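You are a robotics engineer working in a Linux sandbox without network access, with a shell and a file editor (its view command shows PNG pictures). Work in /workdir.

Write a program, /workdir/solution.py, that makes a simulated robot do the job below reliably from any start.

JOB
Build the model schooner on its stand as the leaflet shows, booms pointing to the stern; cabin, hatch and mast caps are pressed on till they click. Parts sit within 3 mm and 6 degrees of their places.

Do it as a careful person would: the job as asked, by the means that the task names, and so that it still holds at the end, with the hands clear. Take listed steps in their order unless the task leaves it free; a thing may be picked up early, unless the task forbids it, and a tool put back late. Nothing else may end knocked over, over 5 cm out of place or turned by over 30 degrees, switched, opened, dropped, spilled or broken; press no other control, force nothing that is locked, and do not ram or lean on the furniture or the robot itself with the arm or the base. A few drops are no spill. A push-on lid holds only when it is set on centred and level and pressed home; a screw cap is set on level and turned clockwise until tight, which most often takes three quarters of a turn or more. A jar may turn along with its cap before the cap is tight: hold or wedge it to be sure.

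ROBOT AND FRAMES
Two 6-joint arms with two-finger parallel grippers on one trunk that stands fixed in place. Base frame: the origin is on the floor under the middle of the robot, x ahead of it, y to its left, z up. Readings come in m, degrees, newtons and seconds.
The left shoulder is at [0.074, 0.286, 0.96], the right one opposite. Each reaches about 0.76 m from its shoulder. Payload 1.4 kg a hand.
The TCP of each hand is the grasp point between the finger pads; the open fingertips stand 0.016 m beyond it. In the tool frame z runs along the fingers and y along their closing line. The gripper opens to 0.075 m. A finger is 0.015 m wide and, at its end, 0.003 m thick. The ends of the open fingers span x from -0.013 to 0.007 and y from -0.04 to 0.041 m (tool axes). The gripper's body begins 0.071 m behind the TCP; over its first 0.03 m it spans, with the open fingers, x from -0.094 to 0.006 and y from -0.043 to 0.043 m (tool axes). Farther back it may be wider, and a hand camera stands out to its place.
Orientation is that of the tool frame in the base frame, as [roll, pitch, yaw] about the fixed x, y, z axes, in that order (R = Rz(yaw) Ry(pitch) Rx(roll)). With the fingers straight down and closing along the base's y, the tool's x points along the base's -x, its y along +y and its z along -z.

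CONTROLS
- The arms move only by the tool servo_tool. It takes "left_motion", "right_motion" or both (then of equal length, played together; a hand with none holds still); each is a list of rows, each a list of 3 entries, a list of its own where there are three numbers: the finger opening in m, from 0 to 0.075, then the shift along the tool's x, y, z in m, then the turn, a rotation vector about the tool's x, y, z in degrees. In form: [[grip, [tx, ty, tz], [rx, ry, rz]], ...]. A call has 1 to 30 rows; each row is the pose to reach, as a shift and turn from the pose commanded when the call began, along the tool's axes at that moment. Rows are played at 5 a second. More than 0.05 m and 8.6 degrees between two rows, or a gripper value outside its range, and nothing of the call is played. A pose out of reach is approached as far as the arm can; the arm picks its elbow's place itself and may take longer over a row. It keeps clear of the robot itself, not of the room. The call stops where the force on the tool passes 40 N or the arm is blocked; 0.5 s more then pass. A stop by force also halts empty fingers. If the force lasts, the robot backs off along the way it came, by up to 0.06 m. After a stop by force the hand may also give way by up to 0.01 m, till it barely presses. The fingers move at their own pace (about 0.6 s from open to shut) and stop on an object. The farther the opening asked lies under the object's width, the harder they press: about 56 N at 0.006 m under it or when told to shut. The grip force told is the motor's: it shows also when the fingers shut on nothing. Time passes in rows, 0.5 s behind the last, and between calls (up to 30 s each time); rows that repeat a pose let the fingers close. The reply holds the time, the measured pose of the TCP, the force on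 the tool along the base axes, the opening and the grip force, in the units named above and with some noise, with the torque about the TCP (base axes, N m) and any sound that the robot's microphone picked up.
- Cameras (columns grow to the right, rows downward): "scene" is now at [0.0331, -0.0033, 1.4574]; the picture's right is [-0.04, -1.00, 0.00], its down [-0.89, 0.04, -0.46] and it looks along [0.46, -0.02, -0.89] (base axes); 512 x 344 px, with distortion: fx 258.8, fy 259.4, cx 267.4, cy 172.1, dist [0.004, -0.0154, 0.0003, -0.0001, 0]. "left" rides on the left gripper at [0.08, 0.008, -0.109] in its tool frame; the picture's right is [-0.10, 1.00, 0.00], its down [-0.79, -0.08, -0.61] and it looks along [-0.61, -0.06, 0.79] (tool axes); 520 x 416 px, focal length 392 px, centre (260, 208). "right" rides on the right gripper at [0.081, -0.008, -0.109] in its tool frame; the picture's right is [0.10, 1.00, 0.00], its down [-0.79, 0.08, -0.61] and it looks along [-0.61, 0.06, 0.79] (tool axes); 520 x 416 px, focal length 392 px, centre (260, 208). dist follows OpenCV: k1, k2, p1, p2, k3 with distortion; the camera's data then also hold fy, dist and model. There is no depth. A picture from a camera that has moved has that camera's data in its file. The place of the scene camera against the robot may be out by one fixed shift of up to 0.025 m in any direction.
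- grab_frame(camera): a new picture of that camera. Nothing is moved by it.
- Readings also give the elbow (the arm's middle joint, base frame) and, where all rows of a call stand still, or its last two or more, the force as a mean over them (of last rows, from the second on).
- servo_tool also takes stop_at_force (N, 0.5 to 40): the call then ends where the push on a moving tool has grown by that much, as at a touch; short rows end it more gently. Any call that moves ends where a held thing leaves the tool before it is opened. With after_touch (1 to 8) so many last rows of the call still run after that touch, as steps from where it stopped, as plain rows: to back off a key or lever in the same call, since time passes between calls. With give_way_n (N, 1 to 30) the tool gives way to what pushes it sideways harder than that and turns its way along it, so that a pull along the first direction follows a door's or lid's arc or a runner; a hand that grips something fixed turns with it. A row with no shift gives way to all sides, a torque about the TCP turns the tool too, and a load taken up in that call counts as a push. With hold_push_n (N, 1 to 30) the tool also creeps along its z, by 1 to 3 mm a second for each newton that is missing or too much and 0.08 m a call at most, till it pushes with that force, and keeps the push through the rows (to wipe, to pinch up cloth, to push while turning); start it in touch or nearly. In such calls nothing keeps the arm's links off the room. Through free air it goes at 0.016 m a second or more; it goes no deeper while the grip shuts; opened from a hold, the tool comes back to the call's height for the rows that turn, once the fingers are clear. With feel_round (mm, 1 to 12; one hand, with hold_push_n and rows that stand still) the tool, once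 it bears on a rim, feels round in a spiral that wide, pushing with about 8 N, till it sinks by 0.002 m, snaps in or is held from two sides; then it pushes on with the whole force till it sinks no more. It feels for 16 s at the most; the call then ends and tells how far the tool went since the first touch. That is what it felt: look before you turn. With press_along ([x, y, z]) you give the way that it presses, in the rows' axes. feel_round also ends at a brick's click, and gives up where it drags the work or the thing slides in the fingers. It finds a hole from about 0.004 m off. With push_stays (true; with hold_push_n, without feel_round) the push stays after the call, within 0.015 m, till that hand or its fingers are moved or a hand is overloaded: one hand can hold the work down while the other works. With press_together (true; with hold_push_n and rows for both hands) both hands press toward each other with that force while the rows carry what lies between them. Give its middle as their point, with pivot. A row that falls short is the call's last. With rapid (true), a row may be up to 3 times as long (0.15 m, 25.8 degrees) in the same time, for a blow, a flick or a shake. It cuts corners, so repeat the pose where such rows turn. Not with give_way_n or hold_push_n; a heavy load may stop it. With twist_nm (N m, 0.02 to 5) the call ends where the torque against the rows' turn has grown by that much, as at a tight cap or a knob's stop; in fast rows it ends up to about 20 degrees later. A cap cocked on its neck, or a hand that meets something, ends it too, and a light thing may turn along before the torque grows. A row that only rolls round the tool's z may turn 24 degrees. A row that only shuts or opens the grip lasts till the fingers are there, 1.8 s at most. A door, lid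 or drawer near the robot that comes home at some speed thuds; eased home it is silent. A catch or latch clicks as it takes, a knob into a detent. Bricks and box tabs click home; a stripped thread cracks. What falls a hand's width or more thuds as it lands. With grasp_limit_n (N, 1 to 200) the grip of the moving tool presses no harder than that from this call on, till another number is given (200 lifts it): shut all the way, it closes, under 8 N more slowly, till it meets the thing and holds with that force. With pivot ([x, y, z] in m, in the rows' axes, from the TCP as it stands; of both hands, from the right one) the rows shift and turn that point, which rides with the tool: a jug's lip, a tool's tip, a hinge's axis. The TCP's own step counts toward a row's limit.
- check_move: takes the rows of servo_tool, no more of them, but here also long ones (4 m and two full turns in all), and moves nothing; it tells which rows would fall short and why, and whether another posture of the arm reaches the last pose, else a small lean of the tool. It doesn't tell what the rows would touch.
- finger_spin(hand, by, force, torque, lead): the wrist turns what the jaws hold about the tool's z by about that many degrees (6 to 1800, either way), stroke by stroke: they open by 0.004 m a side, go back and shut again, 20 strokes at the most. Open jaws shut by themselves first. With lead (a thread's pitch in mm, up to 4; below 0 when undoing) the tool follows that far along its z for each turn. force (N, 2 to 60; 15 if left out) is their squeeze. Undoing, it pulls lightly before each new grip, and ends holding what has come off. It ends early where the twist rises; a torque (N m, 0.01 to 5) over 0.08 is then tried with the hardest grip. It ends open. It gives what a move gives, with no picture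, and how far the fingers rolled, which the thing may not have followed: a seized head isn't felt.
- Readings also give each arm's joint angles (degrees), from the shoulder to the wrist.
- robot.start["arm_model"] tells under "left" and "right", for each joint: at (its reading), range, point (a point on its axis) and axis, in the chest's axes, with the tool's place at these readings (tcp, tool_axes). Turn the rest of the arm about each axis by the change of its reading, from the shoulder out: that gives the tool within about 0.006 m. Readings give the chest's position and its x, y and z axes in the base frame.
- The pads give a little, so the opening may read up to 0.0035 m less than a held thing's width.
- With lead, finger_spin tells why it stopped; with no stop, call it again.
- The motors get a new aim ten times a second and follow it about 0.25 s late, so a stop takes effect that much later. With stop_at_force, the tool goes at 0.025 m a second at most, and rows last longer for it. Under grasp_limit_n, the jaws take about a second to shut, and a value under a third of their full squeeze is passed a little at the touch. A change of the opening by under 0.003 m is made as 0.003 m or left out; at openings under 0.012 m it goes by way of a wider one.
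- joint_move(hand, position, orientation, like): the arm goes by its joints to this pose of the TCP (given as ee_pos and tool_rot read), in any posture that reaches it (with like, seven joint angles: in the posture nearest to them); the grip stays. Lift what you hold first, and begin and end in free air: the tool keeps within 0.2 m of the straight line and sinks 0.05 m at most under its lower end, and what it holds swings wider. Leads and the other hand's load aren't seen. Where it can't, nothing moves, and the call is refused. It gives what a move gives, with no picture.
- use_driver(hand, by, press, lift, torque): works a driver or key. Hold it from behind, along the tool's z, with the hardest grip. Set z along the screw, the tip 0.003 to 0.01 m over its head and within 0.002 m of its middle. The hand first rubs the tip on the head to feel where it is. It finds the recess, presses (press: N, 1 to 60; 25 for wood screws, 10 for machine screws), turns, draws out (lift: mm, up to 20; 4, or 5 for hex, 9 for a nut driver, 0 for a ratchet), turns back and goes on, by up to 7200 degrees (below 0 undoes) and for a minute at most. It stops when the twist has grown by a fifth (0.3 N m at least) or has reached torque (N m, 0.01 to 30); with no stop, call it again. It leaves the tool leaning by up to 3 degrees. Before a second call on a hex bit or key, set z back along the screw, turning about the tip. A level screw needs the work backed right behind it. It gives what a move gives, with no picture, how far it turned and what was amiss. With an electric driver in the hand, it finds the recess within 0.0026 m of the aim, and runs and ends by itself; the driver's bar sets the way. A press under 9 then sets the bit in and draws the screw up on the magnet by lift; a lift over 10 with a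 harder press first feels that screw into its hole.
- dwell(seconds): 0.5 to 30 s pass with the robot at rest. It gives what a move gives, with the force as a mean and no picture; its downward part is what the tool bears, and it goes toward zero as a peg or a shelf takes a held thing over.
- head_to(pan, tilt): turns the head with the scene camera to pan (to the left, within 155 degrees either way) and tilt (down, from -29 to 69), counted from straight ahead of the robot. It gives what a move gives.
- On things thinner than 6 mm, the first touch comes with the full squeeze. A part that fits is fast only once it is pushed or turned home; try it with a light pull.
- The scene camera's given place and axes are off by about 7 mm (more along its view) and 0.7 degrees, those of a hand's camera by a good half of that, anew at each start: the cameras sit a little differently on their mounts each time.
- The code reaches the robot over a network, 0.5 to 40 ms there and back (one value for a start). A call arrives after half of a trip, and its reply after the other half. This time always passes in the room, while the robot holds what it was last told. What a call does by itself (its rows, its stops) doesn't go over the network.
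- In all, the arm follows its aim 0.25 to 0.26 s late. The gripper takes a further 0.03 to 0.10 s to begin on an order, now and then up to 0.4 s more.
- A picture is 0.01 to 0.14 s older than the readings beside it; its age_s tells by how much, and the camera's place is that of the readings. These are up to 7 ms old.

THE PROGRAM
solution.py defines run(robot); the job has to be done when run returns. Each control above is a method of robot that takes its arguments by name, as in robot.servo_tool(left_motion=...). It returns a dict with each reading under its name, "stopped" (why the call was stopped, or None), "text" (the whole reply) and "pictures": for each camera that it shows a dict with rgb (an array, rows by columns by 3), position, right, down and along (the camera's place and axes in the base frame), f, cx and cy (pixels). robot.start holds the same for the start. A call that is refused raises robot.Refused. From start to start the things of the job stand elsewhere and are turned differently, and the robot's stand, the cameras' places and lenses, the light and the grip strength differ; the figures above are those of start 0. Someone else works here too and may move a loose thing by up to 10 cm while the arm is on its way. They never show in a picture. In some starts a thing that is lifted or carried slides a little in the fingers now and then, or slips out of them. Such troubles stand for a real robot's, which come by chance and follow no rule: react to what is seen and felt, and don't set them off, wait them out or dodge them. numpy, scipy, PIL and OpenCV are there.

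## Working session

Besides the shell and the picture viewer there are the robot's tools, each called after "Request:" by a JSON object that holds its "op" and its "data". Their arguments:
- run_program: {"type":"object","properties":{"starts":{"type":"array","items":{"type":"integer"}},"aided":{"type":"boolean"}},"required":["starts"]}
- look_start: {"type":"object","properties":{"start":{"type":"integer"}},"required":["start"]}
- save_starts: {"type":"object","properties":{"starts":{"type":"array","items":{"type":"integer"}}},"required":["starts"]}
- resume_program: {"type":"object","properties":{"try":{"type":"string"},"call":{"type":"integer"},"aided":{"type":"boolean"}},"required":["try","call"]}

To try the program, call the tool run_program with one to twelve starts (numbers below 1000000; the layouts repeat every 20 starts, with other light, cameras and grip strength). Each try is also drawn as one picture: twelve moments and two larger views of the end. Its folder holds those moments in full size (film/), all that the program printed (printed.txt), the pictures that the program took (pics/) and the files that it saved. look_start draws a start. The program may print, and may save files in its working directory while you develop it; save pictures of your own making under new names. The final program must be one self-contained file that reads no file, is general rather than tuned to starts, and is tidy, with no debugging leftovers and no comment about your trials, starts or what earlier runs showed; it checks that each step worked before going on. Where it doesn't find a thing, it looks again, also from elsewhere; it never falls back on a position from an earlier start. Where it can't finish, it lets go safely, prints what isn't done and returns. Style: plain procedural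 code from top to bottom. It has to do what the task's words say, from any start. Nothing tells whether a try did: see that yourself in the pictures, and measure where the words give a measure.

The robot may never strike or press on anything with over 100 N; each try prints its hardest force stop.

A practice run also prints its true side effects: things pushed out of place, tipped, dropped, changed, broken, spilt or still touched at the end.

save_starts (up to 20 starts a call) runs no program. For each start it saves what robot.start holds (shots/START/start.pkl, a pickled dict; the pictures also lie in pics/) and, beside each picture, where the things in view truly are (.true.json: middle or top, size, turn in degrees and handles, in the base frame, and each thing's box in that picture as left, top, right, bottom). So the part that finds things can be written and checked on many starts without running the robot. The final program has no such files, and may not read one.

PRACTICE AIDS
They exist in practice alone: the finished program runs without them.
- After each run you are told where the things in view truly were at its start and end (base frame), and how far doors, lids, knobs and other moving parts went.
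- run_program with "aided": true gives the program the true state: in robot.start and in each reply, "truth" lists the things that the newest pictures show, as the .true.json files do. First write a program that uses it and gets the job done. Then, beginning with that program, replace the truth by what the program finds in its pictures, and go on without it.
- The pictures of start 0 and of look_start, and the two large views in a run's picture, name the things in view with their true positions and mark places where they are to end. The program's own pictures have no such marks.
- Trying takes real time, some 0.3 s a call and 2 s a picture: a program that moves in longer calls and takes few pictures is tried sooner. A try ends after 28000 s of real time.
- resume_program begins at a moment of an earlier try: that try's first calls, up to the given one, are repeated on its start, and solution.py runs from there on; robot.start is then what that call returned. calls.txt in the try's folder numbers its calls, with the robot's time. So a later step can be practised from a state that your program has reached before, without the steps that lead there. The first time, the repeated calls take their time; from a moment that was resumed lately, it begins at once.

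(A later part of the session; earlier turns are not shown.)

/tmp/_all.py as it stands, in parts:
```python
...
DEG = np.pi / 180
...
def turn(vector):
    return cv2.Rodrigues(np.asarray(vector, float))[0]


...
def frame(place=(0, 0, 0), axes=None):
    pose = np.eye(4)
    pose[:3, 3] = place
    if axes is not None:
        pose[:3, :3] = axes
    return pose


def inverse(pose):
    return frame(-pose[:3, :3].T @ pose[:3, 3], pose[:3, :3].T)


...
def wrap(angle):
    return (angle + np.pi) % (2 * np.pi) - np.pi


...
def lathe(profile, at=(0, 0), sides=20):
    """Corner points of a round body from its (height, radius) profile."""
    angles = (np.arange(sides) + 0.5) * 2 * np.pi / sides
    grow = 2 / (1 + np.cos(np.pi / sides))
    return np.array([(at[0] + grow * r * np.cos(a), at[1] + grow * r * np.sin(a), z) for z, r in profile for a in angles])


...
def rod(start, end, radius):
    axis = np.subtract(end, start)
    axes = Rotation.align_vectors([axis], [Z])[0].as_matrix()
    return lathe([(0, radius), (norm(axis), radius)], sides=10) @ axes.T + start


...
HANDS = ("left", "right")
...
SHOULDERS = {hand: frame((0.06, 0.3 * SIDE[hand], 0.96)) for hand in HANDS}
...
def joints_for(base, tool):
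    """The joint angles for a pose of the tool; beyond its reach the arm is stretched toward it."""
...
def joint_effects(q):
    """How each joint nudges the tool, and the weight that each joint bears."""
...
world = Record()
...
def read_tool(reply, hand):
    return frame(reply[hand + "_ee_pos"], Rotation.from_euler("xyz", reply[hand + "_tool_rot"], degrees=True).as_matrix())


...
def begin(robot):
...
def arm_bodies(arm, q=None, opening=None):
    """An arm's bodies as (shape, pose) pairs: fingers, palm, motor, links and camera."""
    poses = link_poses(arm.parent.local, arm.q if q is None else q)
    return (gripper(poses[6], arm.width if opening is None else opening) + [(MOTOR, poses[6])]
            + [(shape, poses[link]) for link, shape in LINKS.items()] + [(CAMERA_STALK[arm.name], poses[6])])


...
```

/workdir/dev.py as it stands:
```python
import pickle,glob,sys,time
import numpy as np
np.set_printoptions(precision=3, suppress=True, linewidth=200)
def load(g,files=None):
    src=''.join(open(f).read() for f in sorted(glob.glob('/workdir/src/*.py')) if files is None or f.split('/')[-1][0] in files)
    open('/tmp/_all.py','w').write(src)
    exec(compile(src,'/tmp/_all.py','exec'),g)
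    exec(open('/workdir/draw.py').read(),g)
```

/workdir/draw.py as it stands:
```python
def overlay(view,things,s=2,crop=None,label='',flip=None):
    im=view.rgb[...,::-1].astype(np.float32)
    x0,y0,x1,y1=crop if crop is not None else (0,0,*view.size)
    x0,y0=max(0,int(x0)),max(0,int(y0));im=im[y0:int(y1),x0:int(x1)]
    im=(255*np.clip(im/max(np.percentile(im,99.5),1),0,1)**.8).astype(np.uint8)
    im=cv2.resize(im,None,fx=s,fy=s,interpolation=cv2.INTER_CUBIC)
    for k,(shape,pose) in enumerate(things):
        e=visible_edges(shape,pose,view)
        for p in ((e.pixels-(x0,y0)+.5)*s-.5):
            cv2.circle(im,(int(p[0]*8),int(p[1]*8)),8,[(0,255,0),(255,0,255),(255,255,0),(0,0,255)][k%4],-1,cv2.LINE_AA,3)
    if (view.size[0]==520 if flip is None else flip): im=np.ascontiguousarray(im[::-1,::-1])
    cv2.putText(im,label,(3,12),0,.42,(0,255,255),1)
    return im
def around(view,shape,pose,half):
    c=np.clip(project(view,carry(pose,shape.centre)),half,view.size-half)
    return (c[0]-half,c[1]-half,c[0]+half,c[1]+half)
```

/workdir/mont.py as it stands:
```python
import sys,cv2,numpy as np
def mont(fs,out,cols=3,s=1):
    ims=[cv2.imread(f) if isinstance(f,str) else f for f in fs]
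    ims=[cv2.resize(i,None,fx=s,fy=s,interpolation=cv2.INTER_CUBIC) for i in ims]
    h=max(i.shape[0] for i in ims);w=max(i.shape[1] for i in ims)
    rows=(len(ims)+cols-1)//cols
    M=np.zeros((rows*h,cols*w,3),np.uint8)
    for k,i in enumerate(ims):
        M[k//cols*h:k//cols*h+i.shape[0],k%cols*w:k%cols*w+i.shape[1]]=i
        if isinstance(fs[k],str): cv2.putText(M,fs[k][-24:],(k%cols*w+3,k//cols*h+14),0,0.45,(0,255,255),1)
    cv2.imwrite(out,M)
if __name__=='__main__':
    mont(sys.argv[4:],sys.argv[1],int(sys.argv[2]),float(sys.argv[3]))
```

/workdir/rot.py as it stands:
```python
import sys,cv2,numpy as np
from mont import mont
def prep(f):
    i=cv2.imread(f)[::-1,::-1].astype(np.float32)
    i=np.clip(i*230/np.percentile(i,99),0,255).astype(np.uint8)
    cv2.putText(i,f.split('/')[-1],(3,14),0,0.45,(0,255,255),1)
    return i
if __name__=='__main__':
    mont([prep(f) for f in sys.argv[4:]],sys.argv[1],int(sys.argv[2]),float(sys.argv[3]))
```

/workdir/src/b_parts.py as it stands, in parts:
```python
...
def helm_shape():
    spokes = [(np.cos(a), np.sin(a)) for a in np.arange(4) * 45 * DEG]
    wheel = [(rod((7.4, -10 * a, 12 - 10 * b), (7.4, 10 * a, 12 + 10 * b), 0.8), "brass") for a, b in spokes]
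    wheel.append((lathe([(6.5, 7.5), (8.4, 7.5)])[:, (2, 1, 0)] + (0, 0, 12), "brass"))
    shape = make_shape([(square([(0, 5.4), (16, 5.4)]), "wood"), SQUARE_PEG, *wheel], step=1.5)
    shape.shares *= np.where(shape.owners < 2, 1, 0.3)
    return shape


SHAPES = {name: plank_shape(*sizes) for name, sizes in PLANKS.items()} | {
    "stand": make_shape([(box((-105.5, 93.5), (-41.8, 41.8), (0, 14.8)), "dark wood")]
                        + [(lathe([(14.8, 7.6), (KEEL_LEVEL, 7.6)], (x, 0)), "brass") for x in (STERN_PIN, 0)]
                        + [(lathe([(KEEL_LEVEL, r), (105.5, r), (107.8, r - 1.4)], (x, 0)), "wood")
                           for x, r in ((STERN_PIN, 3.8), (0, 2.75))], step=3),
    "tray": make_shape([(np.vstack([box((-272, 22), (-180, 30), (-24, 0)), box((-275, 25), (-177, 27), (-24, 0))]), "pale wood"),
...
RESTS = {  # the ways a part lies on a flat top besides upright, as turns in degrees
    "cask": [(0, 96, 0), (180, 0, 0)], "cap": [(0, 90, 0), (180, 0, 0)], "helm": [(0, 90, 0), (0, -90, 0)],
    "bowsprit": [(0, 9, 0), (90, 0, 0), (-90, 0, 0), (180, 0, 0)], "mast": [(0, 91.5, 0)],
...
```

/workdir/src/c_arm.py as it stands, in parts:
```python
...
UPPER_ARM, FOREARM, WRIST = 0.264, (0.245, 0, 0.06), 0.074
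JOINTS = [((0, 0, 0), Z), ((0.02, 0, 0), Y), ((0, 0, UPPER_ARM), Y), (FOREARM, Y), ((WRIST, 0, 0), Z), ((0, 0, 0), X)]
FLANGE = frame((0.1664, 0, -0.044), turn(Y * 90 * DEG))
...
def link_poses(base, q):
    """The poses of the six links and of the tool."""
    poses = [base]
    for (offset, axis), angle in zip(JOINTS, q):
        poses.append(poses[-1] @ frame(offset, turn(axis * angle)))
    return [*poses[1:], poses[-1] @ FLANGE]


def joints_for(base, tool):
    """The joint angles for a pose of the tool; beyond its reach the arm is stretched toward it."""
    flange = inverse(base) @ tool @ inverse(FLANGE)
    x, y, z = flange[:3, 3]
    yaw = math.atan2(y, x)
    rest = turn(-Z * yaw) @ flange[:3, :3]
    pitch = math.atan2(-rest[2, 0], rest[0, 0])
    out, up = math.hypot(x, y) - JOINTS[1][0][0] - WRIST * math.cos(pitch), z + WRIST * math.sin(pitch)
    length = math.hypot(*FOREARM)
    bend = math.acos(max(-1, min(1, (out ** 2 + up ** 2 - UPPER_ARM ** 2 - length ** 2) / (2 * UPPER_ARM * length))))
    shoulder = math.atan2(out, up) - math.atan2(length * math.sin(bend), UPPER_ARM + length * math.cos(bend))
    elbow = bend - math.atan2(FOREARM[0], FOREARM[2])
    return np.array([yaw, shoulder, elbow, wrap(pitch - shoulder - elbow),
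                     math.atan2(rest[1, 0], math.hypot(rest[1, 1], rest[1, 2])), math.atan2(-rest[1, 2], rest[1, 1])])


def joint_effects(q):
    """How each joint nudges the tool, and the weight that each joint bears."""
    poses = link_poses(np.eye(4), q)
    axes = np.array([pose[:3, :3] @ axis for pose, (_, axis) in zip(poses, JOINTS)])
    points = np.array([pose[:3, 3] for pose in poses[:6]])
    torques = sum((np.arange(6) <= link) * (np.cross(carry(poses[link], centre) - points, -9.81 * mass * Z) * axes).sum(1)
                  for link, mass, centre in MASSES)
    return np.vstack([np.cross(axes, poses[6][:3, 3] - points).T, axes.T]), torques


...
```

```bash
cd /workdir && cat > t19.py <<'E'
import dev;dev.load(globals());from dev import *
np.set_printoptions(precision=2)
for run in ['008_start16','008_start3','010_start100','010_start101','010_start105']:
    L=pickle.load(open(f'runs/{run}/log.pkl','rb'));D={h:[] for h in HANDS}
    for l in L[1:]:
        if l['call']=='servo_tool' and not l['reply']['stopped']:
            for h in HANDS:
                if h+'_motion' in l['kw']:
                    g,t,r=l['kw'][h+'_motion'][-1];C=l['command'][h]@frame(t,turn(np.radians(r)));T=read_tool(l['reply'],h)
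                    q=joints_for(SHOULDERS[h],T);e=joints_for(SHOULDERS[h],C)-q;J,tq=joint_effects(q)
                    D[h].append(np.r_[e/DEG,J.T@np.r_[l['reply'][h+'_force'],l['reply'][h+'_wrist_torque']],tq,q/DEG])
    for h in HANDS:
        d=np.array(D[h])
        if len(d)<8: continue
        print(run,h,len(d),'mean',d[:,:6].mean(0),'sd',d[:,:6].std(0),'tq',d[:,12:18].mean(0))
        P=[np.polyfit(d[:,j],d[:,6+j],1) for j in range(6)];print('   Nm/deg',np.array(P)[:,0],'off',np.array(P)[:,1],'res',np.array([np.std(d[:,6+j]-np.polyval(P[j],d[:,j])) for j in range(6)]))
print(l['reply'].keys());print([l for l in L if l['call']=='servo_tool'][-1]['reply']['text'][:1500])
E
python t19.py; python rot.py v/a.png 2 2 runs/004_start0/pics/011_right.png runs/004_start0/pics/009_right.png
```

```text
008_start16 left 53 mean [ 0.18 -0.25  0.17 -0.51  0.21 -0.59] sd [0.24 0.56 0.41 0.43 0.34 0.54] tq [ 0.    7.39  4.85  0.17 -0.01 -0.  ]
   Nm/deg [-0.29 -0.14 -0.69  0.19 -0.15 -0.03] off [ 0.1   0.01  0.25  0.18  0.03 -0.02] res [0.19 0.24 0.38 0.32 0.1  0.06]
008_start16 right 34 mean [ 0.02  0.46 -0.34  0.01  0.09  0.01] sd [0.21 0.51 0.46 0.46 0.42 0.36] tq [0.   8.24 4.99 0.33 0.   0.  ]
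   Nm/deg [-0.17  0.16 -1.    0.4   0.1  -0.09] off [-0.04 -0.02 -0.01  0.27 -0.01  0.01] res [0.25 0.33 0.53 0.48 0.09 0.1 ]
008_start3 left 64 mean [-0.03 -0.05 -0.07  0.06  0.02  0.03] sd [0.24 0.51 0.31 0.35 0.31 0.33] tq [0.   7.48 4.78 0.12 0.01 0.  ]
   Nm/deg [-0.34 -0.12 -1.08  0.17 -0.1  -0.08] off [0.   0.05 0.07 0.08 0.   0.01] res [0.15 0.26 0.4  0.35 0.09 0.06]
008_start3 right 25 mean [ 0.01  0.08 -0.07 -0.08 -0.01  0.06] sd [0.26 0.56 0.46 0.41 0.4  0.41] tq [ 0.    9.03  5.4   0.56 -0.01 -0.  ]
   Nm/deg [-0.37  0.09 -0.73  0.11 -0.02 -0.11] off [0.05 0.05 0.15 0.17 0.02 0.02] res [0.31 0.33 0.6  0.55 0.1  0.11]
010_start100 left 13 mean [ 0.04  0.23 -0.25  0.02  0.09 -0.08] sd [0.29 0.52 0.54 0.32 0.38 0.42] tq [ 0.    6.28  5.74  0.44 -0.1  -0.01]
   Nm/deg [-0.22  0.37 -1.12  0.97 -0.1  -0.12] off [ 0.21  0.09  0.03  0.18  0.05 -0.04] res [0.38 0.33 0.6  0.5  0.15 0.12]
010_start100 right 12 mean [ 0.04  0.06 -0.04 -0.06 -0.05  0.14] sd [0.34 0.45 0.45 0.34 0.41 0.5 ] tq [ 0.    5.85  5.69  0.39 -0.06  0.  ]
   Nm/deg [-0.28  0.21 -0.76  0.32 -0.01 -0.05] off [ 0.05  0.06  0.11  0.14 -0.   -0.02] res [0.18 0.21 0.46 0.39 0.11 0.06]
010_start101 left 9 mean [ 0.02  0.11 -0.13 -0.2  -0.03  0.  ] sd [0.3  0.49 0.59 0.21 0.48 0.43] tq [0.   5.36 5.66 0.35 0.   0.  ]
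   Nm/deg [-0.57  0.19 -0.47  0.1   0.06 -0.07] off [ 0.02  0.14  0.36  0.28 -0.02  0.01] res [0.15 0.27 0.36 0.28 0.15 0.06]
010_start101 right 12 mean [ 0.1   0.26 -0.25  0.05  0.01 -0.08] sd [0.26 0.5  0.61 0.4  0.3  0.4 ] tq [ 0.    6.94  5.62  0.31 -0.07  0.  ]
   Nm/deg [-0.29  0.51 -1.04  0.83 -0.13  0.01] off [-0.12 -0.14 -0.2   0.05 -0.04  0.01] res [0.24 0.19 0.51 0.48 0.1  0.07]
010_start105 left 11 mean [-0.07  0.13 -0.13 -0.12  0.09  0.01] sd [0.35 0.53 0.57 0.39 0.32 0.39] tq [0.   5.76 5.66 0.35 0.08 0.  ]
   Nm/deg [-0.34  0.65 -1.25  0.72 -0.45 -0.12] off [-0.06  0.08  0.26  0.35  0.06  0.05] res [0.17 0.17 0.47 0.44 0.13 0.09]
010_start105 right 12 mean [-0.    0.01 -0.14  0.02  0.08 -0.01] sd [0.14 0.6  0.5  0.4  0.37 0.34] tq [ 0.    6.82  5.67  0.39 -0.01 -0.01]
   Nm/deg [-0.72  0.29 -0.86  0.38 -0.06 -0.03] off [-0.09  0.14 -0.05  0.04 -0.05 -0.01] res [0.17 0.28 0.47 0.49 0.11 0.07]
dict_keys(['stopped', 'text', 'clock', 'left_ee_pos', 'left_tool_rot', 'left_force', 'left_wrist_torque', 'left_width', 'left_grasp_force', 'left_joint angles', 'left_elbow', 'right_ee_pos', 'right_tool_rot', 'right_force', 'right_wrist_torque', 'right_width', 'right_grasp_force', 'right_joint angles', 'right_elbow', "right joints allow a turn about the tool's z of", 'chest position', 'chest axes', 'head pan, tilt', 'truth', 'pictures'])
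clock: 84.3
left_ee_pos: [0.3769, 0.2991, 1.0538]
left_tool_rot: [-179.7, 50.9, -179.7]
left_force: [1.7, -0.3, 1.0]
left_wrist_torque: [-0.03, 0.07, -0.01]
left_width: 0.075
left_grasp_force: 0.1
left_joint angles: [0.1, -24.8, 0.0, 119.5, 34.5, 90.0, 0.3]
left_elbow: [-0.031, 0.3001, 1.2]
right_ee_pos: [0.3768, -0.2985, 1.0532]
right_tool_rot: [179.8, 51.2, 180.0]
right_force: [1.4, 0.2, 1.4]
right_wrist_torque: [0.01, 0.05, 0.02]
right_width: 0.075
right_grasp_force: 0.0
right_joint angles: [0.3, -25.1, 0.0, 119.9, 34.0, 90.1, 0.2]
right_elbow: [-0.0319, -0.3001, 1.199]
right joints allow a turn about the tool's z of: [120.0, -120.0]
chest position: [-0.0, 0.0001, 0.9599]
chest axes: [[1.0, 0.0, 0.0], [0.0, 1.0, 0.0], [0.0, 0.0, 1.0]]
head pan, tilt: [-28.0, 60.0]
```

View /workdir/v/a.png

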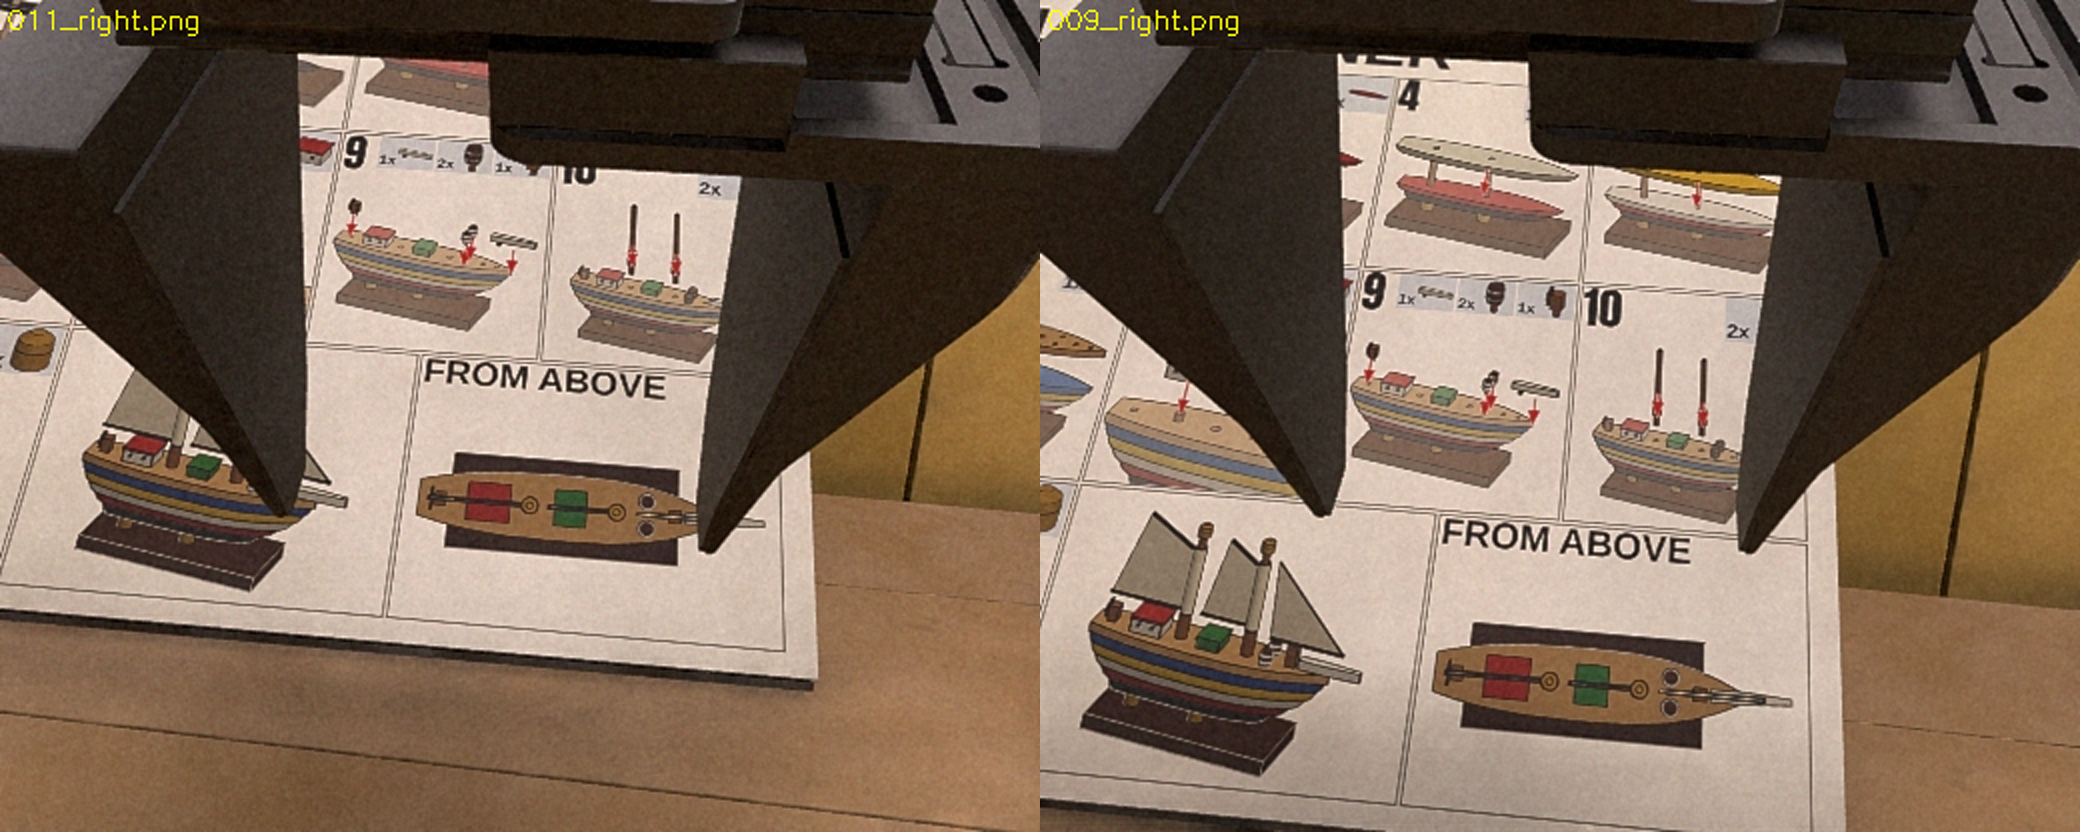

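```bash
cd /workdir && python - <<'E'
import cv2,numpy as np
from mont import mont
def c(f,x,y,h=22):
    i=cv2.imread(f)[::-1,::-1].astype(np.float32);i=i[y-h:y+h,x-h:x+h]
    i=(255*np.clip(i/i.max(),0,1)**.6).astype(np.uint8)
    return cv2.resize(i,(400,400),interpolation=cv2.INTER_LANCZOS4)
a,b='runs/004_start0/pics/011_right.png','runs/004_start0/pics/009_right.png'
mont([c(a,226,249),c(b,214,336),c(a,56,222),c(b,40,305),c(b,255,151,14),c(b,166,180,14)],'v/a.png',3)
E
```

```text
(no output)
```

View /workdir/v/a.png

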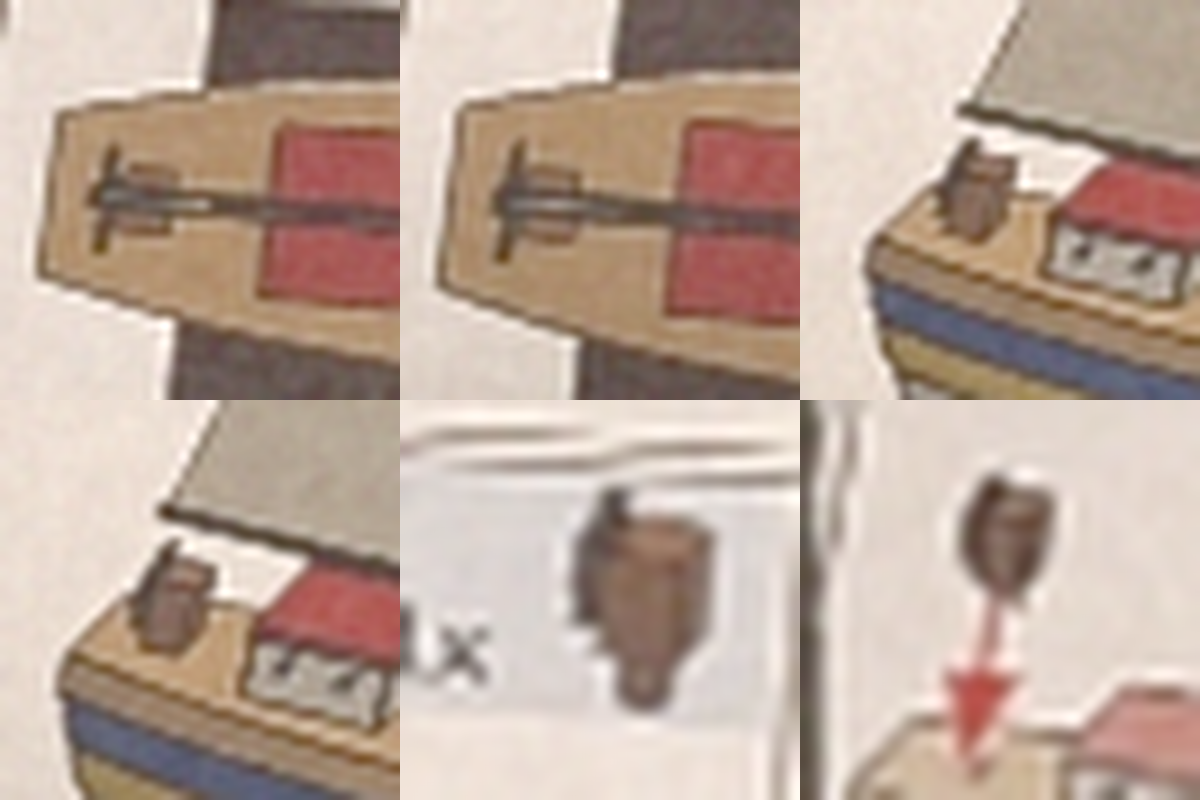

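```bash
cd /workdir
python - <<'E'
import re
p='src/b_parts.py';s=open(p).read()
s=s.replace("rod((7.4, -10 * a, 12 - 10 * b), (7.4, 10 * a, 12 + 10 * b), 0.8)","rod((-7.4, -10 * a, 12 - 10 * b), (-7.4, 10 * a, 12 + 10 * b), 0.8)").replace("lathe([(6.5, 7.5), (8.4, 7.5)])","lathe([(-8.4, 7.5), (-6.5, 7.5)])")
s=s.replace('"helm": [(0, 90, 0), (0, -90, 0)]','"helm": [(0, -90, 0), (0, 90, 0)]')
open(p,'w').write(s)
p='src/c_arm.py';s=open(p).read()
a=s.index('def joints_for');b=s.index('def joint_effects')
s=s[:a]+'''def joints_for(base, tool):
    """The joint angles for a pose of the tool, or for many; beyond its reach the arm is stretched toward it."""
    x, y, z, _ = np.moveaxis(inverse(base) @ tool @ inverse(FLANGE), (-2, -1), (0, 1))
    yaw = np.arctan2(y[3], x[3])
    ahead, aside = np.cos(yaw) * x + np.sin(yaw) * y, np.cos(yaw) * y - np.sin(yaw) * x
    pitch = np.arctan2(-z[0], ahead[0])
    out, up = ahead[3] - JOINTS[1][0][0] - WRIST * np.cos(pitch), z[3] + WRIST * np.sin(pitch)
    length = math.hypot(*FOREARM)
    bend = np.arccos(np.clip((out ** 2 + up ** 2 - UPPER_ARM ** 2 - length ** 2) / (2 * UPPER_ARM * length), -1, 1))
    shoulder = np.arctan2(out, up) - np.arctan2(length * np.sin(bend), UPPER_ARM + length * np.cos(bend))
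    elbow = bend - math.atan2(FOREARM[0], FOREARM[2])
    return np.stack([yaw, shoulder, elbow, wrap(pitch - shoulder - elbow),
                     np.arctan2(aside[0], np.hypot(aside[1], aside[2])), np.arctan2(-aside[2], aside[1])], -1)


'''+s[b:]
open(p,'w').write(s)
E
python - <<'E'
import pickle
d=pickle.load(open('/workdir/shots/0/start.pkl','rb'))
print([j['range'] for j in d['arm_model']['left']['joints']] if 'joints' in d['arm_model']['left'] else d['arm_model']['left'])
E
cat > t20.py <<'E'
import dev;dev.load(globals());from dev import *
begin(Record(start=pickle.load(open('shots/0/start.pkl','rb'))));a=world.arms['right']
q=np.random.uniform(-.5,.5,(5,6));T=np.array([link_poses(np.eye(4),x)[6] for x in q]);print(abs(joints_for(np.eye(4),T)-q).max(),joints_for(np.eye(4),T[0])-q[0])
t=time.time()
for i in range(1000): joints_for(np.eye(4),T[0])
print(time.time()-t);t=time.time()
for i in range(1000): arm_bodies(a,q[0])
print(time.time()-t);print({n:(len(s.cloud),len(s.planes)) for n,s in SHAPES.items()},[len(s.cloud) for s,_ in arm_bodies(a)])
E
python t20.py
```

```text
{'at': [44.28, 17.5, 0.0, 78.72, 83.48, 90.35, 43.99], 'range': [[-148.0, 173.0], [-88.0, 118.0], [0.0, 0.0], [2.0, 175.0], [-88.0, 88.0], [2.0, 178.0], [-118.0, 118.0]], 'point': [[0.06, 0.3, -0.0409], [0.0743, 0.286, 0.0], [0.0743, 0.286, 0.0], [0.1312, 0.2306, 0.2518], [0.3102, 0.056, 0.2848], [0.3388, 0.0282, 0.211], [0.3108, 0.0558, 0.1755]], 'axis': [[0.0, 0.0, -1.0], [0.6981, 0.716, 0.0], [0.0, 0.0, 0.0], [0.6981, 0.716, 0.0], [0.6981, 0.716, 0.0], [0.716, -0.6981, 0.0051], [-0.0079, -0.0008, 1.0]], 'slides': [False, False, False, False, False, False, False], 'tcp': [0.2678, 0.0561, 0.0442], 'tool_axes': [[-1.0, 0.0051, -0.0079], [0.005, 1.0, 0.0008], [0.0079, 0.0008, -1.0]]}
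5.551115123125783e-16 [ 0.  0. -0.  0. -0.  0.]
0.04124188423156738
0.06746983528137207
{'keel': (339, 40), 'red plank': (405, 40), 'white plank': (422, 40), 'yellow plank': (437, 40), 'blue plank': (482, 40), 'deck': (496, 40), 'stand': (1060, 134), 'tray': (520, 32), 'cabin': (340, 12), 'hatch': (196, 12), 'bowsprit': (276, 18), 'cask': (380, 104), 'helm': (248, 86), 'mast': (1060, 106), 'jib': (338, 33), 'small gaff': (834, 52), 'large gaff': (928, 52), 'cap': (252, 62), 'leaflet': (276, 6)} [177, 182, 72, 76, 68, 72, 56, 56]
```

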